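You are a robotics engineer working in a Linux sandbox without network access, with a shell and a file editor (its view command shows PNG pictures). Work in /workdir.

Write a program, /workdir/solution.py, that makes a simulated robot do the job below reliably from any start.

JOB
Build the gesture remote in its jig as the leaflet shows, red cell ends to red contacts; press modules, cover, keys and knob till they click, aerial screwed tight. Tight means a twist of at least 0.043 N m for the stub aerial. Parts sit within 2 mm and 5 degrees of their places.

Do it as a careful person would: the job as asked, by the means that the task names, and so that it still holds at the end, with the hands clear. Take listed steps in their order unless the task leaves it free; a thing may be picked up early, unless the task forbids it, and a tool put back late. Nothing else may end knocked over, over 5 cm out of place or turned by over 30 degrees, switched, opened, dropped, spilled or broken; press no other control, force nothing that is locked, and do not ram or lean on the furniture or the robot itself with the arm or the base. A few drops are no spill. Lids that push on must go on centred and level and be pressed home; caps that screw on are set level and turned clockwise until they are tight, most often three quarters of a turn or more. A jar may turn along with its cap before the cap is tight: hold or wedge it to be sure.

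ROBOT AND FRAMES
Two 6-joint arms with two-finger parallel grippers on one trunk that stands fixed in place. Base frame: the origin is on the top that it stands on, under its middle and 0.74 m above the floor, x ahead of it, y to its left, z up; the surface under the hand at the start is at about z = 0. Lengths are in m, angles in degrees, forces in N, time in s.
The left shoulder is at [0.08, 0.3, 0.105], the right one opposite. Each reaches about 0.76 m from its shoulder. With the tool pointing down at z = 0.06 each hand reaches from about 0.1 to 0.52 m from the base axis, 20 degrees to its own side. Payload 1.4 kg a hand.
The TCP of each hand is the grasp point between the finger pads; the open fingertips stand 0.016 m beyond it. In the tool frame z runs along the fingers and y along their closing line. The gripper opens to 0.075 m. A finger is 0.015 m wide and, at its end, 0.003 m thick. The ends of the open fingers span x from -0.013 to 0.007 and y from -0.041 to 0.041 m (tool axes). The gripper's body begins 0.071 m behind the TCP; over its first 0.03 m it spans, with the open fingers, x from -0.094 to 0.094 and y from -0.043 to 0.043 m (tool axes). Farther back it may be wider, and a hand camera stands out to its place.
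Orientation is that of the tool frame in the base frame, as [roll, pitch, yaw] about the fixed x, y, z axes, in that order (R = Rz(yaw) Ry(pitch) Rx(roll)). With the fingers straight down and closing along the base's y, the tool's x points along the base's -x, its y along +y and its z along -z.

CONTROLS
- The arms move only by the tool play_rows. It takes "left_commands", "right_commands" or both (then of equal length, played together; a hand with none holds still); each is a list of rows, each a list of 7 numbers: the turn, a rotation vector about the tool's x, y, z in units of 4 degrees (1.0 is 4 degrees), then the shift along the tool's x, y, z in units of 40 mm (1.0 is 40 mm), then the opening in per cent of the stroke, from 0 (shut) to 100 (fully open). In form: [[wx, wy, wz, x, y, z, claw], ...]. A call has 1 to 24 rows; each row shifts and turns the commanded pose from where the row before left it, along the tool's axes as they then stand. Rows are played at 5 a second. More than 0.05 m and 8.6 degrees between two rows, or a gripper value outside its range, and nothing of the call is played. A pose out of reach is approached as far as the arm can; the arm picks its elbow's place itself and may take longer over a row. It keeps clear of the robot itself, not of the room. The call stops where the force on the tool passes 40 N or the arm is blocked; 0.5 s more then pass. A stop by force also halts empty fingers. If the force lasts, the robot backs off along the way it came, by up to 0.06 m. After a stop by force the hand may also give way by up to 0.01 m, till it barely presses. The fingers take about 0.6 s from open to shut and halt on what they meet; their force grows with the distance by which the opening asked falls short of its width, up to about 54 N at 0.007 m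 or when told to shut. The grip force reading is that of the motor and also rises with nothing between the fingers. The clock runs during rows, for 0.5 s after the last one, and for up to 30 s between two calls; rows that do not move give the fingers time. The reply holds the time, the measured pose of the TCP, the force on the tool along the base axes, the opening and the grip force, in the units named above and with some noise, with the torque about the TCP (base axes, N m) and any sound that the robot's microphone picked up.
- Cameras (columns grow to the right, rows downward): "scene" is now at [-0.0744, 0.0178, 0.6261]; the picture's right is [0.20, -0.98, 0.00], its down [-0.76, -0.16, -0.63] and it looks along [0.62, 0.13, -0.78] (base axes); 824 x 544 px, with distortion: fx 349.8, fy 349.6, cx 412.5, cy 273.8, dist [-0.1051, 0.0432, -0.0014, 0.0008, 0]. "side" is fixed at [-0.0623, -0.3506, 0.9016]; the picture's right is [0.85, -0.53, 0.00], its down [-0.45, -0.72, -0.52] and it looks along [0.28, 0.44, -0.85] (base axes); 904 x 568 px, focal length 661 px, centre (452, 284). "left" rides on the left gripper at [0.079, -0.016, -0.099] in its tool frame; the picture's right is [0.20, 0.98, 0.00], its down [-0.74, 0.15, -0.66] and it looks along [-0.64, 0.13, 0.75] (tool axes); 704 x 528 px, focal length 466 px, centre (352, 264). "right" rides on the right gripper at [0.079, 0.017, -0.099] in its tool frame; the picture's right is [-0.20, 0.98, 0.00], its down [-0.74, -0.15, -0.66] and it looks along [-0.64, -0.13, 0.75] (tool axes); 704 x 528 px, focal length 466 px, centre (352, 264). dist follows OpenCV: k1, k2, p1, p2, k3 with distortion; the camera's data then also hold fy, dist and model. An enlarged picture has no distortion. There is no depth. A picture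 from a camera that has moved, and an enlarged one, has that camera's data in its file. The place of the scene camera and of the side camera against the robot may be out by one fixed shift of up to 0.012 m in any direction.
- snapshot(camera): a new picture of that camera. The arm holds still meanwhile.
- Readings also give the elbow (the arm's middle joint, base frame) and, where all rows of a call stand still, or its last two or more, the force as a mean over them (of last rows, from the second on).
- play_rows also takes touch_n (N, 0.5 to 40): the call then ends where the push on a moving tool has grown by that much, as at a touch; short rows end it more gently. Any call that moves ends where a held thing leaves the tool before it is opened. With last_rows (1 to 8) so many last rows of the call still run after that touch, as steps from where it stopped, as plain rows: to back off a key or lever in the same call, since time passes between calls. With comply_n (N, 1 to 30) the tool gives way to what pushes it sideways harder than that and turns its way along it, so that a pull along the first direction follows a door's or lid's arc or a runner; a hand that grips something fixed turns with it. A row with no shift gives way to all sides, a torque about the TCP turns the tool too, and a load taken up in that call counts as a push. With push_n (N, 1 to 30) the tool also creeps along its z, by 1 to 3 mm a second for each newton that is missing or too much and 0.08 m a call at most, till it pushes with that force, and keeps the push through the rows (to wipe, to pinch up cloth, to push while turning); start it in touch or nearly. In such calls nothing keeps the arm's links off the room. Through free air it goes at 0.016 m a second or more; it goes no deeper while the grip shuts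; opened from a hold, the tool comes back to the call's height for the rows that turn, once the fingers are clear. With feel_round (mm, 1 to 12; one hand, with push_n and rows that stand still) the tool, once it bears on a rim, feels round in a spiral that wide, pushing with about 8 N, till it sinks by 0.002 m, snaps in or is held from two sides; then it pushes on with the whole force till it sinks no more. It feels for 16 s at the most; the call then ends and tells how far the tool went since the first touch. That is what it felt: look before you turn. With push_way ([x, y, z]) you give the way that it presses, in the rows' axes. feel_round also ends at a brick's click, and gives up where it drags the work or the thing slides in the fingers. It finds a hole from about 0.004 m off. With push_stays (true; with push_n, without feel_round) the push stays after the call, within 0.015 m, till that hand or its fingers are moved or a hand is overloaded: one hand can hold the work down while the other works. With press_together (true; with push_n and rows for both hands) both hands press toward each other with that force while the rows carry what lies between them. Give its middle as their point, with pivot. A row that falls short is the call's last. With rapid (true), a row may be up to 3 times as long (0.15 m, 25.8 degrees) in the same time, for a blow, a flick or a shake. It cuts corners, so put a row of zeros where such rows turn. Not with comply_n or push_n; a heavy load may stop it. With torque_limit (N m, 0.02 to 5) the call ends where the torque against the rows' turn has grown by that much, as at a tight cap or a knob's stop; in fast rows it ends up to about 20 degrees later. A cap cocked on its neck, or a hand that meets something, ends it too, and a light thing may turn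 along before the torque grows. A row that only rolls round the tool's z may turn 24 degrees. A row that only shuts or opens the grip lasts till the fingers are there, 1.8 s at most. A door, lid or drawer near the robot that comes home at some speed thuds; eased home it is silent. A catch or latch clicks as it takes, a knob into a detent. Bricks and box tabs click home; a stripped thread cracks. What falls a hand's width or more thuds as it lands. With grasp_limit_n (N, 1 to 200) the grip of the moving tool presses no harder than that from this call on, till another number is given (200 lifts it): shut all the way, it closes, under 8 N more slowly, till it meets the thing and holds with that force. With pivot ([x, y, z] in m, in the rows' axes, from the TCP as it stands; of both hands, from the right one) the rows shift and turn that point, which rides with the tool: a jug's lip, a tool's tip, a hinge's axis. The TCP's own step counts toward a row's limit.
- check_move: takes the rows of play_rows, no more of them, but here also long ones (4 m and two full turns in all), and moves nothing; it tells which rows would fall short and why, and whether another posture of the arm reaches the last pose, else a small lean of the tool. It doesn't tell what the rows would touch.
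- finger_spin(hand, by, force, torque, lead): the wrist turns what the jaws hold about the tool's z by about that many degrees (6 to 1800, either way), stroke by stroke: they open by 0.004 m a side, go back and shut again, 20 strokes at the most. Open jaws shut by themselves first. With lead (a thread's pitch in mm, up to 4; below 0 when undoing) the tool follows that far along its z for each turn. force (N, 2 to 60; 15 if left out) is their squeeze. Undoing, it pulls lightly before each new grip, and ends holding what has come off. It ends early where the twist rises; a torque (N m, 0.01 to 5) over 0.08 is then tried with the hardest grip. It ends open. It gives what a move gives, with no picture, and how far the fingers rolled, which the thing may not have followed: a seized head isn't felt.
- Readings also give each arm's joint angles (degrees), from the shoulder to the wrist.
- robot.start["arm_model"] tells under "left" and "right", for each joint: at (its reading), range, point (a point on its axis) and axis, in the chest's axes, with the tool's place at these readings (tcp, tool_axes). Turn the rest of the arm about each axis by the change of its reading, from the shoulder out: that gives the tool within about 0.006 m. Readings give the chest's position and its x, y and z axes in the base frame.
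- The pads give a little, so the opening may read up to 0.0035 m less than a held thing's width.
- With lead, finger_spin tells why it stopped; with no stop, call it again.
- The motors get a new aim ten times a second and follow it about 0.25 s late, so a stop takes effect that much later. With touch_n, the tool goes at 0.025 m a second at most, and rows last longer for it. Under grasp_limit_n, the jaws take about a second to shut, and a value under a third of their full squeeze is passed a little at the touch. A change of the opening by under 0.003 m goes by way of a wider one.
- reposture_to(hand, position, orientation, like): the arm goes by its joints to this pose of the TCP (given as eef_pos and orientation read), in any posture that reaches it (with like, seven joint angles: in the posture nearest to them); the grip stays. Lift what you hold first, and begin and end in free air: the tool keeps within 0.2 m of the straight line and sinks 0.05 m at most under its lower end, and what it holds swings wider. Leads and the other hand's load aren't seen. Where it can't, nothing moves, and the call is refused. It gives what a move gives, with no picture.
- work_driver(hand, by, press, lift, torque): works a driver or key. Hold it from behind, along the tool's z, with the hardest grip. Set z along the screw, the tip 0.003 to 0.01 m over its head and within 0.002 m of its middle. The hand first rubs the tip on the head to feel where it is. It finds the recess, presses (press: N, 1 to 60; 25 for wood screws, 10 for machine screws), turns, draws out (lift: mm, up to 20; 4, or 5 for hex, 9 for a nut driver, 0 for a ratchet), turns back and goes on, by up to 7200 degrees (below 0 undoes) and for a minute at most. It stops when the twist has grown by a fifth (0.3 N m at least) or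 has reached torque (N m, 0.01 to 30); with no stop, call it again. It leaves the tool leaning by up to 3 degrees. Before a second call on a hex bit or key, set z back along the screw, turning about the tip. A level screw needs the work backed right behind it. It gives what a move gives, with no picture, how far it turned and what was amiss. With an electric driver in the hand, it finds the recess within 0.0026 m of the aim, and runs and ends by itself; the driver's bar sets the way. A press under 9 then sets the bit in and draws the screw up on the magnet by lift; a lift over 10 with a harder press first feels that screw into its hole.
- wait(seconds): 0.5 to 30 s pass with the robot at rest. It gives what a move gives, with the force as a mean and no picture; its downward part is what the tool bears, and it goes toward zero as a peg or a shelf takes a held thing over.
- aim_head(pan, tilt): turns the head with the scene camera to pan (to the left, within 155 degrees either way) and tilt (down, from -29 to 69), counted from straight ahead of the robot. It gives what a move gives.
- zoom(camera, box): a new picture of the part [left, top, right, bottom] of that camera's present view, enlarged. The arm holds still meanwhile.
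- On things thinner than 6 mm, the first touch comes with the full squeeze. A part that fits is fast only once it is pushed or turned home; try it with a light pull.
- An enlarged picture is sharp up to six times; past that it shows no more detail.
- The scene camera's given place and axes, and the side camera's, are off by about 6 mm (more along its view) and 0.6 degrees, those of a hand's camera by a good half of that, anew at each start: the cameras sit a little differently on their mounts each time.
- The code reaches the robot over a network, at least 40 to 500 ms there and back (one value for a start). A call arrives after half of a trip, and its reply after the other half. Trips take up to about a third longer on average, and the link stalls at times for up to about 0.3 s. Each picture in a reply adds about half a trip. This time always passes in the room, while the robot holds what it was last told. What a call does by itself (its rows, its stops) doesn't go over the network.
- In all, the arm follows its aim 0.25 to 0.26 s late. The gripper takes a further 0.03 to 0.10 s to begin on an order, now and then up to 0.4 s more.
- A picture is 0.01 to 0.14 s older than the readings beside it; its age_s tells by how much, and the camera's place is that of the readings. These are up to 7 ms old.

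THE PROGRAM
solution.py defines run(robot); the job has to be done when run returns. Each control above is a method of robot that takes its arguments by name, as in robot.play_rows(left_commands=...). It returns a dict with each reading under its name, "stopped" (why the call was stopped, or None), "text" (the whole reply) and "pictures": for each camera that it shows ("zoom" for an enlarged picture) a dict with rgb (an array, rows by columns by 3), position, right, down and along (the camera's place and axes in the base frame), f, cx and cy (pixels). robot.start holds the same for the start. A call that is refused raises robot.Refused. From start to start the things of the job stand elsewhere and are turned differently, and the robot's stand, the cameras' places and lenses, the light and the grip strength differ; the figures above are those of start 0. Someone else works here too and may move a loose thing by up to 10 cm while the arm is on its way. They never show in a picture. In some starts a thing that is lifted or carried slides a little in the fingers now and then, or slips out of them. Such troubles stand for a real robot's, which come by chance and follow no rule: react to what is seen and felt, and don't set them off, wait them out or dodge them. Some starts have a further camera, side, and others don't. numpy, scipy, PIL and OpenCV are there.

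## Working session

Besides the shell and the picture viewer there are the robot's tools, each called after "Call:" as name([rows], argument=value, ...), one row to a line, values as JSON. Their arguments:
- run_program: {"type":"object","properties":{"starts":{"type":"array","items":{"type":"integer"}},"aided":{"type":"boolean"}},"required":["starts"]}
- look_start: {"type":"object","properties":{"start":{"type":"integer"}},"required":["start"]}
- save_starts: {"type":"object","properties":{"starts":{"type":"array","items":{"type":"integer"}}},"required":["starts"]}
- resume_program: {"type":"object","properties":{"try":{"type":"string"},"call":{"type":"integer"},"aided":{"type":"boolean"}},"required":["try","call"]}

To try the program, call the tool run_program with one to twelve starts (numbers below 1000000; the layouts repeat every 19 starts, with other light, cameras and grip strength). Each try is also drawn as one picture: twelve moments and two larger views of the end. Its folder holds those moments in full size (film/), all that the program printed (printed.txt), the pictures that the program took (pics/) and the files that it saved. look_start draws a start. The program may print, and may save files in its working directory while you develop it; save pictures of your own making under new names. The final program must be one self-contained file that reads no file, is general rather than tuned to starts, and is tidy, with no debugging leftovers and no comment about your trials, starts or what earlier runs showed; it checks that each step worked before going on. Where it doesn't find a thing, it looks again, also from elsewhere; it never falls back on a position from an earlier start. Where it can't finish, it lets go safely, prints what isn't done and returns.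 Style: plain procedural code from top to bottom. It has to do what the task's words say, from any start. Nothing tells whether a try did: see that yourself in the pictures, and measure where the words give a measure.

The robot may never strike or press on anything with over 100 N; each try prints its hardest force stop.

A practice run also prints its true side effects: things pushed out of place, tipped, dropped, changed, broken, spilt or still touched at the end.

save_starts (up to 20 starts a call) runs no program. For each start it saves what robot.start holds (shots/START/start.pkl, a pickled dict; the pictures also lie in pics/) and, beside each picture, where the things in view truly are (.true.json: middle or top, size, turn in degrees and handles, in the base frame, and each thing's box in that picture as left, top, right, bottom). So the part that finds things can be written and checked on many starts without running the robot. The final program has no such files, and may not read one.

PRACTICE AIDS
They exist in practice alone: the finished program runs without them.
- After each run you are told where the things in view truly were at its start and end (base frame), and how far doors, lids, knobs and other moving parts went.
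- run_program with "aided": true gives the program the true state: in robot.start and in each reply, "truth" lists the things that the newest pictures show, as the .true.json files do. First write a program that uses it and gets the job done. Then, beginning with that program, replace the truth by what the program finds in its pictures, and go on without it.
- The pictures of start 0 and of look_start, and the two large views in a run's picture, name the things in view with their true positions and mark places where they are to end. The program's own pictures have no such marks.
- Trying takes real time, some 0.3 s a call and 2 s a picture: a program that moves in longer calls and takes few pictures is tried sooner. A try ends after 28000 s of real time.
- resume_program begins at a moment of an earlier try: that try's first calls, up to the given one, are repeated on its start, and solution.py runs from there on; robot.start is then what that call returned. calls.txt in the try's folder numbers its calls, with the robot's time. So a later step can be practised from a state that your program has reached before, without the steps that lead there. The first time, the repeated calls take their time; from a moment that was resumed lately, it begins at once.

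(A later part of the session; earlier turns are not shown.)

Call:
run_program(starts=[78,79,80,81,82,84,85,87,89,90,92,94])

```text
start 78: the program ran to its end; ended at 1694 s after 967 calls; force stops 0; side effects: none; picture: runs/025_start78/film.png
truly, at the start (base frame, m): red-tipped cell middle [0.268, 0.392, 0.007], turned 56.0 degrees; red-tipped cell middle [0.145, -0.095, 0.007], turned -40.0 degrees; red-tipped cell middle [0.221, 0.062, 0.025], turned -23.0 degrees; main board middle [0.44, 0.225, 0.043], turned -90.0 degrees; tilt module middle [0.444, 0.067, 0.024], turned 38.0 degrees; screen module middle [0.334, -0.279, 0.025], turned -19.0 degrees; radio module middle [0.273, -0.365, 0.007], turned 86.0 degrees; buzzer middle [0.452, 0.126, 0.025], turned 87.0 degrees; remote cover middle [0.458, -0.241, 0.036], turned 98.0 degrees; blue key cap middle [0.496, -0.037, 0.024], turned 69.0 degrees; purple key cap middle [0.345, -0.377, 0.006], turned -144.0 degrees; yellow key cap middle [0.374, -0.099, 0.024], turned 125.0 degrees; green key cap middle [0.234, -0.186, 0.024], turned -158.0 degrees; red key cap middle [0.358, -0.182, 0.024], turned 149.0 degrees; white key cap middle [0.159, -0.143, 0.006], turned 19.0 degrees; speed knob middle [0.347, 0.372, 0.008], turned 171.0 degrees
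truly, at the end (base frame, m): red-tipped cell middle [0.322, 0.01, 0.028], turned -90.0 degrees; red-tipped cell middle [0.35, 0.01, 0.028], turned 90.0 degrees; red-tipped cell middle [0.378, 0.01, 0.028], turned -90.0 degrees; main board middle [0.35, 0.01, 0.052], turned -91.0 degrees; tilt module middle [0.381, 0.055, 0.045], turned 90.0 degrees; screen module middle [0.378, 0.01, 0.046], turned 89.0 degrees; radio module middle [0.38, -0.033, 0.045], turned -90.0 degrees; buzzer middle [0.33, 0.043, 0.046], turned -91.0 degrees; remote cover middle [0.35, 0.01, 0.049], turned -90.0 degrees; blue key cap middle [0.346, 0.018, 0.064], turned -38.0 degrees; purple key cap middle [0.346, -0.012, 0.064], turned -19.0 degrees; yellow key cap middle [0.346, -0.042, 0.064], turned 124.0 degrees; green key cap middle [0.317, 0.018, 0.064], turned 42.0 degrees; red key cap middle [0.317, -0.012, 0.064], turned 122.0 degrees; white key cap middle [0.317, -0.042, 0.064], turned -101.0 degrees; speed knob middle [0.331, 0.07, 0.066], turned 21.0 degrees
Trying again: the tilt module is not where it was.
Trying again: the fingers did not get round the blue key.
The remote is built.

start 79: the program ran to its end; ended at 1691 s after 1120 calls; force stops 3, the hardest at 42 N; side effects: none; picture: runs/025_start79/film.png
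truly, at the start (base frame, m): red-tipped cell middle [0.101, 0.109, 0.007], turned -17.0 degrees; red-tipped cell middle [0.146, 0.047, 0.021], turned 8.0 degrees; red-tipped cell middle [0.17, 0.137, 0.025], turned -160.0 degrees; main board middle [0.39, 0.275, 0.043], turned -90.0 degrees; tilt module middle [0.4, -0.03, 0.024], turned -174.0 degrees; screen module middle [0.205, 0.05, 0.025], turned -89.0 degrees; radio module middle [0.136, -0.13, 0.009], turned -53.0 degrees; buzzer middle [0.226, 0.43, 0.008], turned 28.0 degrees; remote cover middle [0.358, -0.22, 0.036], turned 86.0 degrees; blue key cap middle [0.188, -0.038, 0.024], turned 0.0 degrees; purple key cap middle [0.386, 0.05, 0.024], turned 79.0 degrees; yellow key cap middle [0.155, -0.303, 0.006], turned 137.0 degrees; green key cap middle [0.138, -0.087, 0.008], turned -66.0 degrees; red key cap middle [0.193, -0.313, 0.006], turned 171.0 degrees; white key cap middle [0.09, -0.094, 0.006], turned 35.0 degrees; speed knob middle [0.188, 0.382, 0.026], turned -47.0 degrees
truly, at the end (base frame, m): red-tipped cell middle [0.275, 0.043, 0.028], turned -90.0 degrees; red-tipped cell middle [0.302, 0.043, 0.028], turned 90.0 degrees; red-tipped cell middle [0.33, 0.044, 0.028], turned -90.0 degrees; main board middle [0.337, 0.01, 0.052], turned -94.0 degrees; tilt module middle [0.33, 0.096, 0.032], turned 38.0 degrees; screen module middle [0.365, 0.008, 0.046], turned -94.0 degrees; radio module middle [0.34, 0.363, 0.027], turned -169.0 degrees; buzzer middle [0.264, 0.088, 0.029], turned 107.0 degrees; remote cover middle [0.359, -0.235, 0.036], turned 86.0 degrees; blue key cap middle [0.19, -0.052, 0.024], turned 0.0 degrees; purple key cap middle [0.389, 0.035, 0.024], turned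 80.0 degrees; yellow key cap middle [0.155, -0.304, 0.006], turned 137.0 degrees; green key cap middle [0.138, -0.087, 0.008], turned -66.0 degrees; red key cap middle [0.193, -0.313, 0.006], turned 171.0 degrees; white key cap middle [0.09, -0.094, 0.006], turned 35.0 degrees; speed knob middle [0.191, 0.367, 0.026], turned -48.0 degrees
Trying again: the board slipped from the fingers.
Trying again: the tilt module is not where it was.
Trying again: the right hand was stopped.
Trying again: no way to grip the buzzer.
Trying again: the tilt module turned in the fingers.
Trying again: the tilt module slipped from the fingers.
Trying again: the left hand was stopped.
Trying again: the left hand was stopped.
Trying again: no way to grip the buzzer.
Trying again: no way to grip the buzzer.
Trying again: the buzzer is not where it was.
Trying again: the radio module is not where it was.
Trying again: found no steady way to grip the radio module.
Trying again: the buzzer is not where it was.
Trying again: the buzzer is not where it was.
Trying again: no way to grip the buzzer.
Trying again: the tilt module is not where it was.
Trying again: no way to grip the tilt module.
Trying again: the buzzer is not where it was.
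Trying again: no way to grip the buzzer.
Trying again: no way to grip the buzzer.
Stopped: gave up on the tilt module.
Not fitted: tilt module, radio module, buzzer, cover, blue key, purple key, yellow key, green key, red key, white key, knob, aerial.

start 80: the program ran to its end; ended at 1803 s after 1137 calls; force stops 0; side effects: none; picture: runs/025_start80/film.png
truly, at the start (base frame, m): red-tipped cell middle [0.168, 0.166, 0.007], turned -53.0 degrees; red-tipped cell middle [0.153, 0.23, 0.007], turned -31.0 degrees; red-tipped cell middle [0.155, 0.211, 0.007], turned 146.0 degrees; main board middle [0.44, 0.175, 0.043], turned -90.0 degrees; tilt module middle [0.185, -0.418, 0.006], turned 28.0 degrees; screen module middle [0.25, -0.398, 0.012], turned -46.0 degrees; radio module middle [0.16, 0.058, 0.007], turned -26.0 degrees; buzzer middle [0.218, 0.222, 0.025], turned -163.0 degrees; remote cover middle [0.347, -0.23, 0.036], turned 13.0 degrees; blue key cap middle [0.247, -0.101, 0.024], turned 139.0 degrees; purple key cap middle [0.175, -0.193, 0.006], turned -34.0 degrees; yellow key cap middle [0.188, -0.269, 0.006], turned -61.0 degrees; green key cap middle [0.345, -0.393, 0.006], turned 41.0 degrees; red key cap middle [0.483, -0.164, 0.024], turned -39.0 degrees; white key cap middle [0.255, -0.067, 0.024], turned 36.0 degrees; speed knob middle [0.192, -0.085, 0.008], turned -54.0 degrees
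truly, at the end (base frame, m): red-tipped cell middle [0.35, -0.04, 0.028], turned 90.0 degrees; red-tipped cell middle [0.378, -0.04, 0.028], turned -90.0 degrees; red-tipped cell middle [0.322, -0.04, 0.028], turned -90.0 degrees; main board middle [0.351, -0.04, 0.052], turned -90.0 degrees; tilt module middle [0.381, 0.005, 0.045], turned -90.0 degrees; screen module middle [0.379, -0.04, 0.046], turned 90.0 degrees; radio module middle [0.38, -0.083, 0.045], turned -90.0 degrees; remote cover middle [0.35, -0.04, 0.049], turned -91.0 degrees; blue key cap middle [0.347, -0.032, 0.064], turned 52.0 degrees; purple key cap middle [0.346, -0.062, 0.064], turned -34.0 degrees; yellow key cap middle [0.346, -0.092, 0.064], turned 28.0 degrees; green key cap middle [0.318, -0.032, 0.064], turned 93.0 degrees; red key cap middle [0.317, -0.062, 0.064], turned -177.0 degrees; white key cap middle [0.317, -0.092, 0.064], turned 156.0 degrees; speed knob middle [0.331, 0.02, 0.066], turned -24.0 degrees; stub aerial middle [0.384, -0.109, 0.098], turned 35.0 degrees
Trying again: the fingers missed the tilt module.
Trying again: the tilt module is not where it was.
The remote is built.

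start 81: the program ran to its end; ended at 1578 s after 967 calls; force stops 0; side effects: none; picture: runs/025_start81/film.png
truly, at the start (base frame, m): red-tipped cell middle [0.157, 0.222, 0.007], turned 69.0 degrees; red-tipped cell middle [0.437, 0.15, 0.025], turned 110.0 degrees; red-tipped cell middle [0.394, 0.38, 0.025], turned 10.0 degrees; main board middle [0.315, 0.216, 0.037], turned 172.0 degrees; tilt module middle [0.51, 0.068, 0.024], turned 129.0 degrees; screen module middle [0.293, -0.304, 0.007], turned -17.0 degrees; radio module middle [0.331, -0.134, 0.025], turned 40.0 degrees; buzzer middle [0.346, -0.052, 0.025], turned 31.0 degrees; remote cover middle [0.44, -0.155, 0.036], turned -90.0 degrees; blue key cap middle [0.159, -0.214, 0.006], turned 12.0 degrees; purple key cap middle [0.172, -0.037, 0.006], turned 47.0 degrees; yellow key cap middle [0.254, 0.076, 0.024], turned -13.0 degrees; green key cap middle [0.187, 0.045, 0.006], turned 100.0 degrees; red key cap middle [0.188, -0.17, 0.006], turned -149.0 degrees; white key cap middle [0.36, -0.315, 0.006], turned -23.0 degrees; speed knob middle [0.262, 0.04, 0.026], turned -169.0 degrees
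truly, at the end (base frame, m): red-tipped cell middle [0.322, 0.061, 0.028], turned -90.0 degrees; red-tipped cell middle [0.378, 0.061, 0.028], turned -90.0 degrees; red-tipped cell middle [0.35, 0.061, 0.028], turned 90.0 degrees; main board middle [0.35, 0.06, 0.052], turned -90.0 degrees; tilt module middle [0.38, 0.105, 0.046], turned -91.0 degrees; screen module middle [0.378, 0.06, 0.046], turned -91.0 degrees; radio module middle [0.381, 0.017, 0.045], turned 90.0 degrees; buzzer middle [0.33, 0.093, 0.046], turned 0.0 degrees; remote cover middle [0.35, 0.06, 0.049], turned -90.0 degrees; blue key cap middle [0.346, 0.068, 0.064], turned 174.0 degrees; purple key cap middle [0.346, 0.038, 0.064], turned -123.0 degrees; yellow key cap middle [0.347, 0.008, 0.064], turned 150.0 degrees; green key cap middle [0.317, 0.068, 0.064], turned -37.0 degrees; red key cap middle [0.317, 0.038, 0.064], turned -73.0 degrees; white key cap middle [0.318, 0.008, 0.064], turned 63.0 degrees; speed knob middle [0.33, 0.12, 0.066], turned -94.0 degrees
Trying again: the cell is not where it was.
Trying again: the fingers did not get round the tilt module.
Trying again: found no steady way to grip the tilt module.
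Trying again: the aerial is not where it was.
Stopped: gave up on the aerial.
Not fitted: aerial.

start 82: the program ran to its end; ended at 1762 s after 1123 calls; force stops 1, the hardest at 43 N; side effects: none; picture: runs/025_start82/film.png
truly, at the start (base frame, m): red-tipped cell middle [0.205, 0.135, 0.025], turned -74.0 degrees; red-tipped cell middle [0.222, 0.035, 0.025], turned 50.0 degrees; red-tipped cell middle [0.286, 0.299, 0.025], turned -168.0 degrees; main board middle [0.44, 0.275, 0.043], turned -90.0 degrees; tilt module middle [0.157, -0.038, 0.006], turned -164.0 degrees; screen module middle [0.159, -0.272, 0.007], turned -17.0 degrees; radio module middle [0.168, -0.128, 0.007], turned 38.0 degrees; buzzer middle [0.4, 0.389, 0.025], turned 42.0 degrees; remote cover middle [0.377, -0.23, 0.036], turned 87.0 degrees; blue key cap middle [0.26, -0.328, 0.006], turned 28.0 degrees; purple key cap middle [0.464, -0.132, 0.024], turned -91.0 degrees; yellow key cap middle [0.473, -0.033, 0.024], turned -101.0 degrees; green key cap middle [0.3, -0.113, 0.024], turned -60.0 degrees; red key cap middle [0.264, -0.024, 0.024], turned 37.0 degrees; white key cap middle [0.452, -0.081, 0.024], turned 89.0 degrees; speed knob middle [0.171, 0.227, 0.008], turned -57.0 degrees
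truly, at the end (base frame, m): red-tipped cell middle [0.379, 0.059, 0.028], turned -91.0 degrees; red-tipped cell middle [0.323, 0.06, 0.028], turned -90.0 degrees; red-tipped cell middle [0.359, 0.06, 0.033], turned -111.0 degrees; main board middle [0.354, 0.057, 0.056], turned -94.0 degrees; tilt module middle [0.157, -0.038, 0.006], turned -164.0 degrees; screen module middle [0.159, -0.272, 0.007], turned -17.0 degrees; radio module middle [0.168, -0.128, 0.007], turned 38.0 degrees; buzzer middle [0.4, 0.389, 0.025], turned 42.0 degrees; remote cover middle [0.377, -0.23, 0.036], turned 87.0 degrees; blue key cap middle [0.26, -0.328, 0.006], turned 28.0 degrees; purple key cap middle [0.464, -0.132, 0.024], turned -91.0 degrees; yellow key cap middle [0.473, -0.033, 0.024], turned -101.0 degrees; green key cap middle [0.3, -0.113, 0.024], turned -60.0 degrees; red key cap middle [0.264, -0.024, 0.024], turned 37.0 degrees; white key cap middle [0.452, -0.081, 0.024], turned 88.0 degrees; speed knob middle [0.171, 0.227, 0.008], turned -57.0 degrees
Trying again: the fingers missed the cell.
Trying again: the left hand was stopped.
Trying again: the fingers did not get round the cell.
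Trying again: the fingers did not get round the cell.
Trying again: the cell lies awkwardly in the fingers.
Trying again: the board did not go in.
Stopped: gave up on the board.
Not fitted: board, screen module, tilt module, radio module, buzzer, cover, blue key, purple key, yellow key, green key, red key, white key, knob, aerial.

start 84: the program ran to its end; ended at 1636 s after 1136 calls; force stops 0; side effects: none; picture: runs/025_start84/film.png
truly, at the start (base frame, m): red-tipped cell middle [0.241, 0.341, 0.025], turned 178.0 degrees; red-tipped cell middle [0.161, -0.096, 0.007], turned 165.0 degrees; red-tipped cell middle [0.376, -0.134, 0.025], turned -70.0 degrees; main board middle [0.44, 0.225, 0.043], turned -90.0 degrees; tilt module middle [0.505, 0.08, 0.024], turned -69.0 degrees; screen module middle [0.438, -0.036, 0.025], turned 97.0 degrees; radio module middle [0.204, -0.368, 0.007], turned 111.0 degrees; buzzer middle [0.358, 0.329, 0.025], turned 82.0 degrees; remote cover middle [0.402, -0.342, 0.034], turned 131.0 degrees; blue key cap middle [0.242, -0.034, 0.024], turned 19.0 degrees; purple key cap middle [0.224, -0.173, 0.024], turned -25.0 degrees; yellow key cap middle [0.487, -0.218, 0.024], turned 105.0 degrees; green key cap middle [0.285, -0.343, 0.006], turned 148.0 degrees; red key cap middle [0.485, -0.142, 0.024], turned 123.0 degrees; white key cap middle [0.176, -0.06, 0.006], turned -168.0 degrees; speed knob middle [0.369, 0.294, 0.026], turned -81.0 degrees
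truly, at the end (base frame, m): red-tipped cell middle [0.35, 0.01, 0.028], turned 90.0 degrees; red-tipped cell middle [0.322, 0.01, 0.028], turned -90.0 degrees; red-tipped cell middle [0.378, 0.01, 0.028], turned -90.0 degrees; main board middle [0.35, 0.01, 0.052], turned -91.0 degrees; tilt module middle [0.381, 0.055, 0.045], turned -92.0 degrees; screen module middle [0.378, 0.01, 0.046], turned 88.0 degrees; buzzer middle [0.33, 0.043, 0.046], turned -91.0 degrees; remote cover middle [0.35, 0.01, 0.049], turned -90.0 degrees; blue key cap middle [0.346, 0.018, 0.064], turned -27.0 degrees; purple key cap middle [0.346, -0.012, 0.064], turned 50.0 degrees; yellow key cap middle [0.346, -0.042, 0.064], turned 135.0 degrees; green key cap middle [0.317, 0.018, 0.064], turned 48.0 degrees; red key cap middle [0.317, -0.012, 0.064], turned 0.0 degrees; white key cap middle [0.317, -0.042, 0.064], turned 8.0 degrees; speed knob middle [0.331, 0.07, 0.066], turned 144.0 degrees; stub aerial middle [0.384, -0.059, 0.098], turned -11.0 degrees
The remote is built.

start 85: the program ran to its end; ended at 1273 s after 914 calls; force stops 0; side effects: none; picture: runs/025_start85/film.png
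truly, at the start (base frame, m): red-tipped cell middle [0.162, -0.039, 0.007], turned -82.0 degrees; red-tipped cell middle [0.457, -0.24, 0.025], turned 8.0 degrees; red-tipped cell middle [0.133, -0.164, 0.007], turned 136.0 degrees; main board middle [0.44, 0.075, 0.043], turned -90.0 degrees; tilt module middle [0.166, 0.03, 0.006], turned -72.0 degrees; screen module middle [0.247, -0.202, 0.025], turned -48.0 degrees; radio module middle [0.245, -0.087, 0.025], turned -20.0 degrees; buzzer middle [0.481, -0.128, 0.025], turned 150.0 degrees; remote cover middle [0.44, -0.355, 0.036], turned -90.0 degrees; blue key cap middle [0.177, -0.448, 0.006], turned 119.0 degrees; purple key cap middle [0.188, -0.298, 0.008], turned 86.0 degrees; yellow key cap middle [0.428, -0.491, 0.008], turned 38.0 degrees; green key cap middle [0.194, -0.358, 0.006], turned 117.0 degrees; red key cap middle [0.244, -0.545, 0.006], turned 107.0 degrees; white key cap middle [0.345, -0.44, 0.024], turned 30.0 degrees; speed knob middle [0.407, 0.198, 0.026], turned -162.0 degrees
truly, at the end (base frame, m): red-tipped cell middle [0.35, -0.14, 0.028], turned 90.0 degrees; red-tipped cell middle [0.378, -0.14, 0.028], turned -90.0 degrees; red-tipped cell middle [0.322, -0.14, 0.028], turned -90.0 degrees; main board middle [0.35, -0.14, 0.052], turned -91.0 degrees; tilt module middle [0.381, -0.095, 0.045], turned -89.0 degrees; screen module middle [0.378, -0.14, 0.046], turned 90.0 degrees; radio module middle [0.38, -0.183, 0.045], turned -91.0 degrees; buzzer middle [0.33, -0.107, 0.046], turned 89.0 degrees; remote cover middle [0.35, -0.14, 0.049], turned -90.0 degrees; blue key cap middle [0.346, -0.132, 0.064], turned 47.0 degrees; purple key cap middle [0.346, -0.162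, 0.064], turned -119.0 degrees; yellow key cap middle [0.346, -0.192, 0.064], turned -98.0 degrees; green key cap middle [0.317, -0.132, 0.064], turned 29.0 degrees; red key cap middle [0.317, -0.162, 0.064], turned -84.0 degrees; white key cap middle [0.317, -0.192, 0.064], turned -149.0 degrees; speed knob middle [0.331, -0.08, 0.066], turned -116.0 degrees
Trying again: the cell is not where it was.
Trying again: the fingers did not get round the purple key.
Trying again: the fingers did not get round the green key.
The remote is built.

start 87: the program ran to its end; ended at 1157 s after 816 calls; force stops 0; side effects: none; picture: runs/025_start87/film.png
truly, at the start (base frame, m): red-tipped cell middle [0.404, 0.238, 0.007], turned -176.0 degrees; red-tipped cell middle [0.185, -0.236, 0.007], turned 75.0 degrees; red-tipped cell middle [0.239, 0.059, 0.025], turned -109.0 degrees; main board middle [0.44, -0.025, 0.043], turned -90.0 degrees; tilt module middle [0.345, -0.413, 0.024], turned 33.0 degrees; screen module middle [0.234, -0.366, 0.025], turned -131.0 degrees; radio module middle [0.292, -0.642, 0.007], turned 159.0 degrees; buzzer middle [0.146, -0.18, 0.007], turned 162.0 degrees; remote cover middle [0.44, -0.455, 0.036], turned -90.0 degrees; blue key cap middle [0.371, -0.349, 0.024], turned 89.0 degrees; purple key cap middle [0.274, -0.528, 0.024], turned 82.0 degrees; yellow key cap middle [0.332, -0.525, 0.024], turned -117.0 degrees; green key cap middle [0.181, -0.462, 0.006], turned 179.0 degrees; red key cap middle [0.428, -0.257, 0.024], turned -96.0 degrees; white key cap middle [0.329, -0.609, 0.006], turned 11.0 degrees; speed knob middle [0.15, 0.015, 0.008], turned -156.0 degrees
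truly, at the end (base frame, m): red-tipped cell middle [0.35, -0.24, 0.028], turned 90.0 degrees; red-tipped cell middle [0.322, -0.239, 0.028], turned -90.0 degrees; red-tipped cell middle [0.378, -0.24, 0.028], turned -90.0 degrees; main board middle [0.35, -0.239, 0.052], turned -91.0 degrees; tilt module middle [0.38, -0.195, 0.045], turned -89.0 degrees; screen module middle [0.378, -0.24, 0.046], turned -91.0 degrees; radio module middle [0.379, -0.283, 0.045], turned -90.0 degrees; remote cover middle [0.35, -0.24, 0.049], turned -90.0 degrees; blue key cap middle [0.346, -0.231, 0.064], turned 151.0 degrees; purple key cap middle [0.346, -0.261, 0.064], turned 80.0 degrees; yellow key cap middle [0.345, -0.291, 0.064], turned 153.0 degrees; green key cap middle [0.317, -0.231, 0.064], turned 176.0 degrees; red key cap middle [0.317, -0.261, 0.064], turned 168.0 degrees; white key cap middle [0.316, -0.291, 0.064], turned -26.0 degrees; speed knob middle [0.331, -0.179, 0.066], turned 98.0 degrees; stub aerial middle [0.383, -0.309, 0.098], turned -139.0 degrees
The remote is built.

start 89: the program ran to its end; ended at 1291 s after 823 calls; force stops 0; side effects: none; picture: runs/025_start89/film.png
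truly, at the start (base frame, m): red-tipped cell middle [0.21, 0.077, 0.025], turned 170.0 degrees; red-tipped cell middle [0.232, -0.059, 0.025], turned -1.0 degrees; red-tipped cell middle [0.149, -0.104, 0.007], turned 163.0 degrees; main board middle [0.44, 0.175, 0.043], turned -90.0 degrees; tilt module middle [0.338, -0.266, 0.024], turned -94.0 degrees; screen module middle [0.343, -0.371, 0.025], turned -152.0 degrees; radio module middle [0.158, -0.169, 0.007], turned 64.0 degrees; buzzer middle [0.439, -0.11, 0.025], turned 2.0 degrees; remote cover middle [0.44, -0.255, 0.036], turned -90.0 degrees; blue key cap middle [0.32, -0.43, 0.006], turned 90.0 degrees; purple key cap middle [0.248, -0.088, 0.024], turned -94.0 degrees; yellow key cap middle [0.149, -0.068, 0.006], turned 81.0 degrees; green key cap middle [0.202, -0.414, 0.006], turned -83.0 degrees; red key cap middle [0.168, -0.384, 0.006], turned -41.0 degrees; white key cap middle [0.26, -0.387, 0.008], turned -175.0 degrees; speed knob middle [0.229, 0.106, 0.026], turned -49.0 degrees
truly, at the end (base frame, m): red-tipped cell middle [0.378, -0.04, 0.028], turned -90.0 degrees; red-tipped cell middle [0.322, -0.039, 0.028], turned -90.0 degrees; red-tipped cell middle [0.35, -0.039, 0.028], turned 90.0 degrees; main board middle [0.35, -0.039, 0.052], turned -90.0 degrees; tilt module middle [0.381, 0.005, 0.045], turned -88.0 degrees; screen module middle [0.378, -0.04, 0.046], turned -91.0 degrees; radio module middle [0.38, -0.083, 0.046], turned 90.0 degrees; buzzer middle [0.33, -0.006, 0.046], turned 88.0 degrees; remote cover middle [0.35, -0.039, 0.05], turned -90.0 degrees; blue key cap middle [0.346, -0.031, 0.064], turned 105.0 degrees; purple key cap middle [0.346, -0.061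, 0.065], turned -79.0 degrees; yellow key cap middle [0.346, -0.091, 0.065], turned 159.0 degrees; green key cap middle [0.317, -0.031, 0.064], turned -62.0 degrees; red key cap middle [0.317, -0.061, 0.064], turned -142.0 degrees; white key cap middle [0.317, -0.091, 0.064], turned 152.0 degrees; speed knob middle [0.331, 0.021, 0.066], turned -65.0 degrees
Trying again: the buzzer is not where it was.
The remote is built.

start 90: the program ran to its end; ended at 1358 s after 943 calls; force stops 0; side effects: none; picture: runs/025_start90/film.png
truly, at the start (base frame, m): red-tipped cell middle [0.194, 0.13, 0.019], turned -16.0 degrees; red-tipped cell middle [0.38, -0.168, 0.025], turned -54.0 degrees; red-tipped cell middle [0.328, 0.318, 0.017], turned -98.0 degrees; main board middle [0.44, 0.175, 0.043], turned -90.0 degrees; tilt module middle [0.188, -0.051, 0.006], turned 171.0 degrees; screen module middle [0.149, -0.172, 0.007], turned -95.0 degrees; radio module middle [0.238, -0.058, 0.025], turned 10.0 degrees; buzzer middle [0.38, 0.284, 0.025], turned 111.0 degrees; remote cover middle [0.416, -0.373, 0.036], turned 32.0 degrees; blue key cap middle [0.278, -0.236, 0.024], turned 119.0 degrees; purple key cap middle [0.176, 0.016, 0.006], turned 25.0 degrees; yellow key cap middle [0.14, -0.08, 0.006], turned 120.0 degrees; green key cap middle [0.218, -0.009, 0.024], turned 128.0 degrees; red key cap middle [0.328, -0.239, 0.024], turned 119.0 degrees; white key cap middle [0.191, -0.363, 0.006], turned 162.0 degrees; speed knob middle [0.156, 0.185, 0.008], turned 16.0 degrees
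truly, at the end (base frame, m): red-tipped cell middle [0.322, -0.04, 0.028], turned -90.0 degrees; red-tipped cell middle [0.378, -0.04, 0.028], turned -90.0 degrees; red-tipped cell middle [0.35, -0.04, 0.028], turned 90.0 degrees; main board middle [0.35, -0.04, 0.052], turned -91.0 degrees; tilt module middle [0.381, 0.005, 0.045], turned -89.0 degrees; screen module middle [0.378, -0.04, 0.046], turned -91.0 degrees; radio module middle [0.38, -0.083, 0.045], turned 88.0 degrees; buzzer middle [0.33, -0.007, 0.046], turned 89.0 degrees; remote cover middle [0.35, -0.04, 0.049], turned -90.0 degrees; blue key cap middle [0.346, -0.032, 0.064], turned 33.0 degrees; purple key cap middle [0.346, -0.062, 0.064], turned 31.0 degrees; yellow key cap middle [0.345, -0.092, 0.064], turned -152.0 degrees; green key cap middle [0.317, -0.031, 0.064], turned 123.0 degrees; red key cap middle [0.317, -0.061, 0.064], turned 120.0 degrees; white key cap middle [0.316, -0.091, 0.064], turned -139.0 degrees; speed knob middle [0.331, 0.02, 0.066], turned -151.0 degrees
The remote is built.

start 92: the program ran to its end; ended at 1778 s after 1012 calls; force stops 0; side effects: none; picture: runs/025_start92/film.png
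truly, at the start (base frame, m): red-tipped cell middle [0.454, -0.094, 0.025], turned 136.0 degrees; red-tipped cell middle [0.207, 0.126, 0.025], turned -23.0 degrees; red-tipped cell middle [0.141, 0.003, 0.007], turned -178.0 degrees; main board middle [0.44, 0.175, 0.043], turned -90.0 degrees; tilt module middle [0.369, 0.096, 0.024], turned -157.0 degrees; screen module middle [0.187, -0.288, 0.012], turned 43.0 degrees; radio module middle [0.439, 0.008, 0.025], turned 99.0 degrees; buzzer middle [0.359, 0.18, 0.025], turned 130.0 degrees; remote cover middle [0.44, -0.313, 0.036], turned -99.0 degrees; blue key cap middle [0.332, -0.239, 0.024], turned 127.0 degrees; purple key cap middle [0.219, 0.017, 0.024], turned -148.0 degrees; yellow key cap middle [0.336, -0.34, 0.024], turned 45.0 degrees; green key cap middle [0.266, -0.35, 0.024], turned -90.0 degrees; red key cap middle [0.222, -0.42, 0.008], turned -17.0 degrees; white key cap middle [0.153, -0.212, 0.006], turned -18.0 degrees; speed knob middle [0.284, 0.323, 0.008], turned 61.0 degrees
truly, at the end (base frame, m): red-tipped cell middle [0.322, -0.039, 0.028], turned -90.0 degrees; red-tipped cell middle [0.35, -0.04, 0.028], turned 90.0 degrees; red-tipped cell middle [0.378, -0.04, 0.028], turned -90.0 degrees; main board middle [0.35, -0.04, 0.052], turned -91.0 degrees; tilt module middle [0.381, 0.005, 0.045], turned 87.0 degrees; screen module middle [0.378, -0.04, 0.047], turned 89.0 degrees; radio module middle [0.38, -0.083, 0.046], turned 89.0 degrees; buzzer middle [0.33, -0.006, 0.046], turned 90.0 degrees; remote cover middle [0.35, -0.04, 0.049], turned -90.0 degrees; blue key cap middle [0.346, -0.031, 0.064], turned 38.0 degrees; purple key cap middle [0.346, -0.061, 0.064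], turned -149.0 degrees; yellow key cap middle [0.345, -0.091, 0.064], turned -25.0 degrees; green key cap middle [0.317, -0.031, 0.064], turned -48.0 degrees; red key cap middle [0.317, -0.061, 0.064], turned 91.0 degrees; white key cap middle [0.316, -0.091, 0.064], turned -95.0 degrees; speed knob middle [0.331, 0.021, 0.066], turned 60.0 degrees
Trying again: the cover is not where it was.
The remote is built.

start 94: the program ran to its end; ended at 1331 s after 851 calls; force stops 0; side effects: none; picture: runs/025_start94/film.png
truly, at the start (base frame, m): red-tipped cell middle [0.166, 0.062, 0.007], turned -166.0 degrees; red-tipped cell middle [0.484, 0.065, 0.025], turned -91.0 degrees; red-tipped cell middle [0.225, 0.36, 0.025], turned -74.0 degrees; main board middle [0.44, 0.275, 0.043], turned -90.0 degrees; tilt module middle [0.231, 0.123, 0.024], turned -28.0 degrees; screen module middle [0.173, -0.124, 0.007], turned 154.0 degrees; radio module middle [0.245, -0.251, 0.025], turned 117.0 degrees; buzzer middle [0.458, -0.016, 0.025], turned -48.0 degrees; remote cover middle [0.426, -0.212, 0.036], turned -120.0 degrees; blue key cap middle [0.285, -0.046, 0.024], turned -180.0 degrees; purple key cap middle [0.302, -0.338, 0.006], turned 151.0 degrees; yellow key cap middle [0.367, -0.064, 0.024], turned -12.0 degrees; green key cap middle [0.191, -0.17, 0.008], turned -111.0 degrees; red key cap middle [0.268, -0.33, 0.006], turned -167.0 degrees; white key cap middle [0.161, 0.101, 0.006], turned 150.0 degrees; speed knob middle [0.325, 0.376, 0.026], turned -90.0 degrees
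truly, at the end (base frame, m): red-tipped cell middle [0.351, 0.061, 0.028], turned 90.0 degrees; red-tipped cell middle [0.322, 0.061, 0.028], turned -90.0 degrees; red-tipped cell middle [0.378, 0.06, 0.028], turned -90.0 degrees; main board middle [0.35, 0.061, 0.052], turned -90.0 degrees; tilt module middle [0.381, 0.106, 0.045], turned -92.0 degrees; screen module middle [0.378, 0.061, 0.047], turned 90.0 degrees; buzzer middle [0.331, 0.094, 0.046], turned -90.0 degrees; remote cover middle [0.35, 0.06, 0.049], turned -90.0 degrees; blue key cap middle [0.347, 0.069, 0.064], turned -47.0 degrees; purple key cap middle [0.346, 0.039, 0.064], turned -89.0 degrees; yellow key cap middle [0.346, 0.009, 0.064], turned -92.0 degrees; green key cap middle [0.318, 0.069, 0.064], turned 142.0 degrees; red key cap middle [0.317, 0.039, 0.064], turned 104.0 degrees; white key cap middle [0.317, 0.009, 0.064], turned 120.0 degrees; speed knob middle [0.331, 0.121, 0.066], turned 104.0 degrees; stub aerial middle [0.384, -0.008, 0.098], turned 5.0 degrees
Trying again: the cell is not where it was.
Trying again: the fingers did not get round the cell.
Trying again: the fingers did not get round the green key.
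The remote is built.
```

```bash
cd /workdir && ls runs | tail -15 && du -sh runs && df -h . | tail -1 && wc -l src/* && cat lg
```

```text
024_start58
024_start64
024_start69
025_start78
025_start79
025_start80
025_start81
025_start82
025_start84
025_start85
025_start87
025_start89
025_start90
025_start92
025_start94
2.9G	runs
/dev/vda        252G  4.6G   77G   6% /
    13 src/00_head.py
   168 src/10_geometry.py
    83 src/15_things.py
    93 src/17_parts.py
   119 src/20_arm.py
    50 src/25_colours.py
   210 src/30_edges.py
   166 src/40_room.py
   191 src/45_motion.py
   207 src/50_views.py
   333 src/55_find.py
   192 src/60_plan.py
   155 src/70_skills.py
   246 src/75_fit.py
    95 src/90_run.py
  2321 total
#!/bin/bash
# lg RUN START [tail n] [pattern]
grep -v '  search\|  view' $(ls -d /workdir/runs/$(printf %03d $1)_start$2 /workdir/runs/$(printf %03d $1)_start$2_* 2>/dev/null | head -1)/log.txt | grep -E "${4:-.}" | tail -${3:-40} | cut -c1-${W:-190}
```

```bash
cd /workdir && cat src/00_head.py src/15_things.py src/17_parts.py
```

```text
"""Builds the gesture remote in its jig: cells, board, modules, cover, keys, knob and aerial.

Things are found by fitting their shapes to the pictures. The arms are calibrated on the tray, and every
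grip and every placing is aimed with the hand's own camera and checked afterwards.
"""
import cv2
import numpy as np
from scipy.ndimage import gaussian_filter
from scipy.spatial.transform import Rotation

cv2.setNumThreads(1)


# ---------------------------------------------------------------- the things of the job
# The remote's own frame has x to the right and y away, as in the leaflet, and begins under the tray's middle.

COLOURS = {
    'mat': (92, 121, 105), 'wood': (168, 141, 108), 'rim': (135, 100, 62), 'jig': (174, 149, 110),
    'tray': (190, 188, 185), 'board': (26, 88, 44), 'cover': (52, 53, 58), 'black': (27, 26, 27),
    'finger': (50, 49, 46), 'grey': (115, 122, 122), 'brass': (110, 100, 25), 'white': (232, 230, 228),
    'red': (160, 32, 26), 'orange': (200, 92, 16), 'yellow': (212, 170, 14), 'green': (46, 128, 60),
    'blue': (38, 76, 158), 'purple': (98, 55, 149), 'any': (np.nan,) * 3,
}
MATT = ('mat', 'wood', 'rim', 'jig')
MAT_TOP = 18 * MM
TABLE_ENDS = (-680, 612)
CELL_ROWS = {28: 1, 0: -1, -28: 1}
PINS = [(-68, 36), (68, -20)]
KEYS = {'blue': (-8, -4), 'purple': (22, -4), 'yellow': (52, -4), 'green': (-8, -33), 'red': (22, -33), 'white': (52, -33)}
KNOB, STUD, BUZZER = (-60, -20), (69, 34), (-33, -20)
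TRAY_FLOOR, TRAY_RIM, BOARD_SEAT, COVER_SEAT, COVER_HEIGHT = 3.4, 17.5, 18.9, 13.6, 26

TABLE = [box('wood', 0, 0, -60, -18, 2400, 2400)]
MAT = [box('mat', 0, 15, -0.05, 0, 680, 320), box('rim', 0, 15, -18, -0.05, 680, 320)]
PEGS = [box('jig', x, y + dy, 0, 4.5, 5.5, 3.5) for x in (-170, -130) for y in (-38, -74, -110) for dy in (-8.5, 8.5)]
RAILS = [box('jig', x, 90, 0, 10, 8, 70) for x in (-255, -175)]
LEAFLET = [box('any', 0, 288 + rise / 3, -18, rise + 20, 2400, 200) for rise in range(-18, 260, 20)]
WALL = [box('any', TABLE_ENDS[0] - 200, 0, -18, 1000, 400, 2400)]
JIG = walls('jig', 0, 0, 0, 8.8, 184.7, 120.8, 7.2)
TRAY = [box('tray', 0, 0, 0, TRAY_FLOOR, 160.8, 96.8)] + walls('tray', 0, 0, 0, TRAY_RIM, 168, 104, 3.6)
TRAY_INSIDE = (
    [cone('tray', x, y, TRAY_FLOOR, BOARD_SEAT, 7, sides=12)
     for x, y in [(68, 36), (-68, -36), (40, 0), (-40, 0), (0, 42), (0, -42)]]
    + [cone('tray', x, y, z0, z1, across, sides=12)
       for x, y in PINS for z0, z1, across in [(TRAY_FLOOR, BOARD_SEAT, 10), (BOARD_SEAT, 25, 4.2)]]
    + [box('red' if end == red else 'black', 27 * end, y, TRAY_FLOOR, 14.7, 2.9, 16)
       for y, red in CELL_ROWS.items() for end in (-1, 1)]
    + [box('tray', x, y + dy, TRAY_FLOOR, 10.5, 6, 3.3) for y in CELL_ROWS for x in (-20, 20) for dy in (-8.85, 8.85)]
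    + [box('red', 11 * red, y, TRAY_FLOOR, TRAY_FLOOR + 0.1, *size)
       for y, red in CELL_ROWS.items() for size in [(6.4, 1.2), (1.2, 6.4)]])
STEMS = ([cone('grey', x, y, 21, 27, 4.4, sides=12) for x, y in KEYS.values()]
         + [cone('any', *KNOB, 21, 29, 5.8, sides=12), cone('brass', *STUD, 21, 29, 4.8, sides=12)])
BOARD = ([box('board', 0, 0, 0, 1.6, 152, 88)] + [cone('any', x, y, 1.6, 1.65, 5.1, sides=12) for x, y in PINS]
         + [solid for x, y in KEYS.values()
            for solid in (box('black', x, y, 1.6, 11, 12, 12), cone('grey', x, y, 11, 21, 8, sides=12))]
         + [box('any', *KNOB, 1.6, 9.6, 14, 14), cone('any', *KNOB, 9.6, 21, 8.2, sides=12),
            cone('any', *STUD, 1.6, 21, 8, sides=12), box('black', *BUZZER, 1.6, 7.4, 6, 6)]
         + [box('black', x, y, 1.6, 7.4, wide, 3.6) for x, y, wide in [(-45, 30, 12), (0, 28, 30), (43, 30, 16)]]
         + [box('black', -48, 4, 1.6, 3, 14, 9), box('black', -28, 6, 1.6, 3, 7, 5)] + STEMS)
COVER = ([box('cover', 0, 0, 0, COVER_HEIGHT, 168, 104)] + walls('cover', 0, 28, COVER_HEIGHT, 36, 60, 36, 3)
         + [cone('any', x, y, COVER_HEIGHT, COVER_HEIGHT + 0.05, 10) for x, y in list(KEYS.values()) + [KNOB, STUD]]
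         + [box('any', 0, 28, COVER_HEIGHT, COVER_HEIGHT + 0.05, 46, 22)])
CELL = set_at(pose(R=turn(ASIDE, 90)), [cone(colour, 0, 0, *sizes, sides=24) for colour, *sizes in [
    ('any', -24.9, -24.8, 10.6), ('black', -24.8, 9.7, 13.95), ('red', 9.7, 23, 13.95), ('any', 23, 23.1, 10.6), ('any', 23.1, 25.1, 5)]])
AERIAL = [cone('brass', 0, 0, 0, 9, 12.8, sides=24), cone('black', 0, 0, 9, 32, 13, sides=24),
          cone('black', 0, 0, 32, 78, 13, 9.1, sides=24), cone('black', 0, 0, 78, 81, 9.1, 6.3, sides=24)]
BUZZER_BODY = (walls('black', 0, 0, 0, 7, 12.7, 12.7, 2)
               + [cone('black', 0, 0, 7, 14.4, 16, sides=24), cone('grey', 0, 0, 14.4, 14.45, 3)])


def module_body(colour, plate, socket, body, top, chip_colour, chip):
    return (walls('black', 0, 0, 0, 7.2, *socket, 2) + [box(colour, 0, 0, 7.2, 8.4, *plate), box(colour, 0, 0, 8.4, top, *body),
                                                        box(chip_colour, 0, 0, top, top + chip[2], *chip[:2])])


def cap_body(colour, across, shoulder, top, across_top):
    return [cone('any', 0, 0, -0.05, 0, 7), cone(colour, 0, 0, 0, shoulder, across, sides=32),
            cone(colour, 0, 0, shoulder, top, across, across_top, sides=32)]


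def finger_solids(opening):
    """Both fingers in the tool frame, from rings of z, least x, most x, inner y and outer y."""
    rings = [(15.5, -4, 7, 0, 2), (6, -12.8, 6.9, -0.1, 4.2), (-10, -27, 7.1, 0.5, 6.4), (-35, -48.8, 7.6, 2, 16),
             (-57.5, -74, 8, 3, 25.3)]
    solids = []
    for side in (-1, 1):
        outlines = [np.array([[x, side * (opening / MM / 2 + y), z] for x, y in [(x1, y0), (x0, y0), (x0, y1), (x1, y1)]])
                    for z, x0, x1, y0, y1 in rings]
        solids += [('finger', upper, lower) for lower, upper in zip(outlines, outlines[1:])]
    return solids


PALM = [box('finger', -38, 0, -85, -57, 94, 130)]
FINGERTIP = 15.5 * MM


CLICKING = ('module', 'cover', 'key', 'knob')


def grips_across(centre, closing, width, depths, slides=((0, 0, 0),), pitches=range(-180, 180, 10), cost=0.0, fitting=True):
    """Ways to grip a part, in its frame and in mm: the fingertips reach past the centre by one of the depths."""
    closing = unit(np.array(closing, float))
    down = -UP if abs(closing[2]) < 0.5 else AHEAD
    grips = []
    for y in (closing, -closing):
        for pitch in pitches:
            z = turn(y, pitch) @ down
            R = np.c_[np.cross(y, z), y, z]
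            for depth in depths:
                for slide in slides:
                    grips.append((pose((np.add(centre, slide) + depth * z) * MM - FINGERTIP * z, R), width * MM,
                                  cost + 0.15 * (max(depths) - depth) + 0.04 * np.linalg.norm(slide), fitting))
    return grips


def turns_about(axis, count):
    return pose(R=turn(axis, np.arange(count) * 360 / count))


def tipped(about, degrees):
    """Which way is up, in a part's frame, when it lies tipped about that axis of its own."""
    return [turn(about, d) @ UP for d in degrees]


def make_part(name, kind, solids, place, turns, grips, rests, entry, colour, leans=()):
    """A part: its place in the remote, the turns that leave it the same, its ways to lie, and its depth of entry in mm."""
    frames, widths, costs, fitting = [np.array(column) for column in zip(*grips)]
    return {'name': name, 'kind': kind, 'solids': solids, 'shape': make_shape(solids), 'place': place, 'turns': turns,
            'grips': frames, 'widths': widths, 'costs': costs, 'fitting': fitting, 'rests': np.array(rests),
            'lies': list(rests) + list(leans), 'entry': entry * MM, 'colour': colour, 'T': None, 'fast': False, 'done': False,
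            'tries': 0, 'shunned': []}


def place_at(x, y, z, facing=0):
    return pose(np.array([x, y, z]) * MM, turn(UP, facing))


def make_cap(name, kind, colour, spot, across, shoulder, top, across_top, seat):
    grips = (grips_across((0, 0, top / 2), ASIDE, across, (2, 3.5, 5), [(0, 0, 0), (0, 0, 2)])
             + grips_across((0, 0, top / 2), UP, top, (2, 5), pitches=[0], cost=1, fitting=False))
    return make_part(name, kind, cap_body(colour, across, shoulder, top, across_top), place_at(*spot, seat),
                     turns_about(UP, 24), grips, tipped(ASIDE, (0, 90, 180)), 8, colour)


def make_module(name, colour, spot, plate, leans, *body):
    grips = (grips_across((0, 0, 8), ASIDE, plate[1], (2.5, 4, 5.5), [(0, 0, 0), (-4, 0, 0), (4, 0, 0)])
             + grips_across((0, 0, 8), AHEAD, plate[0], (2.5, 4, 5.5), [(0, 0, 0), (0, -3, 0), (0, 3, 0)], cost=0.3)
             + grips_across((0, 0, 8), ASIDE, plate[1], (1.5, 4), np.outer([-1, 1], AHEAD) * plate[0] / 3, cost=1, fitting=False)
             + grips_across((0, 0, 8), AHEAD, plate[0], (1.5, 4), np.outer([-1, 1], ASIDE) * plate[1] / 3, cost=1, fitting=False)
             + grips_across((0, 0, 6.5), UP, 13, (2, 5), pitches=range(0, 360, 90), cost=2, fitting=False))
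    rests = tipped(AHEAD, (0, 180) + leans[0]) + tipped(ASIDE, leans[1])
    return make_part(name, 'module', module_body(colour, plate, *body), place_at(*spot, BOARD_SEAT + 1.6),
                     turns_about(UP, 2), grips, rests, 6, colour, tipped(AHEAD, [19]))


def make_parts():
    """The parts in the leaflet's order."""
    some_pitch = range(-30, 31, 10)
    cell_grips = (grips_across((0, 0, 0), ASIDE, 14, (1.5, 3, 4.5), [(x, 0, 0) for x in (0, -5, 5, -10, 10, -14.5, 14.5)],
                               range(-90, 91, 10))
                  + grips_across((0, 0, 0), AHEAD, 50, (2, 4.5), pitches=[0], cost=2, fitting=False))
    board_grips = (grips_across((-8, -18.5, 7.5), ASIDE, 41, [2.5], [(0, 0, 0), (30, 0, 0)], some_pitch)
                   + grips_across((7, -4, 7.5), AHEAD, 42, [2.5], [(0, 0, 0), (0, -29, 0)], some_pitch))
    cover_grips = (grips_across((0, 28, 31.5), ASIDE, 36, [2.5], [(0, 0, 0), (-18, 0, 0), (18, 0, 0)], some_pitch)
                   + grips_across((0, 22, 31.5), AHEAD, 60, [2.5], pitches=some_pitch, cost=0.3))
    buzzer_grips = ([grip for a in range(0, 90, 15) for grip in
                     grips_across((0, 0, 10), turn(UP, a) @ AHEAD, 16, (2, 3.5, 5), [(0, 0, 0), (0, 0, -1.5)])]
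                    + grips_across((0, 0, 7), UP, 14.4, (2, 5), pitches=[0], cost=1, fitting=False))
    aerial_grips = (grips_across((0, 0, 24), ASIDE, 13, [8], pitches=(0, -10, -20))
                    + grips_across((0, 0, 28), ASIDE, 13, (2.5, 4), cost=0.5, fitting=False))
    return ([make_part('cell', 'cell', CELL, place_at(0, y, TRAY_FLOOR + 7, 90 - 90 * red), turns_about(AHEAD, 24), cell_grips,
                       tipped(ASIDE, (0, 90, -90)), 12, 'red', tipped(ASIDE, (-48, -24, 24, 48))) for y, red in CELL_ROWS.items()]
            + [make_part('board', 'board', BOARD, place_at(0, 0, BOARD_SEAT), turns_about(UP, 1), board_grips, [UP], 7, 'board'),
               make_module('screen module', 'blue', (0, 28), (50, 28), ((39, 110), (46, 100)),
                           (36, 10), (48, 24), 13.6, 'black', (42.8, 19, 0.2)),
               make_module('tilt module', 'purple', (-45, 30), (22, 18), ((64, 90), (73, 90)),
                           (17.6, 11), (22, 18), 11.7, 'black', (7.5, 7, 1.2)),
               make_module('radio module', 'red', (43, 30), (26, 18), ((61, 102), (78, 102)),
                           (23, 10), (24, 16), 13.1, 'any', (15.8, 10.6, 0.4)),
               make_part('buzzer', 'module', BUZZER_BODY, place_at(*BUZZER, BOARD_SEAT + 1.6), turns_about(UP, 4), buzzer_grips,
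                         tipped(ASIDE, (0, 80, 180)), 6, 'black'),
               make_part('cover', 'cover', COVER, place_at(0, 0, COVER_SEAT), turns_about(UP, 1), cover_grips, [UP], 4, 'black',
                         tipped(AHEAD, (-13, 13)) + tipped(ASIDE, (-11, 11)))]
            + [make_cap(colour + ' key', 'key', colour, spot, 16, 11, 12.3, 13.7, 40) for colour, spot in KEYS.items()]
            + [make_cap('knob', 'knob', 'orange', KNOB, 24, 14.7, 16.2, 21, 40),
               make_part('aerial', 'aerial', AERIAL, place_at(*STUD, 40), turns_about(UP, 24), aerial_grips,
                         tipped(ASIDE, (0, 91)), 8, 'black')])
```

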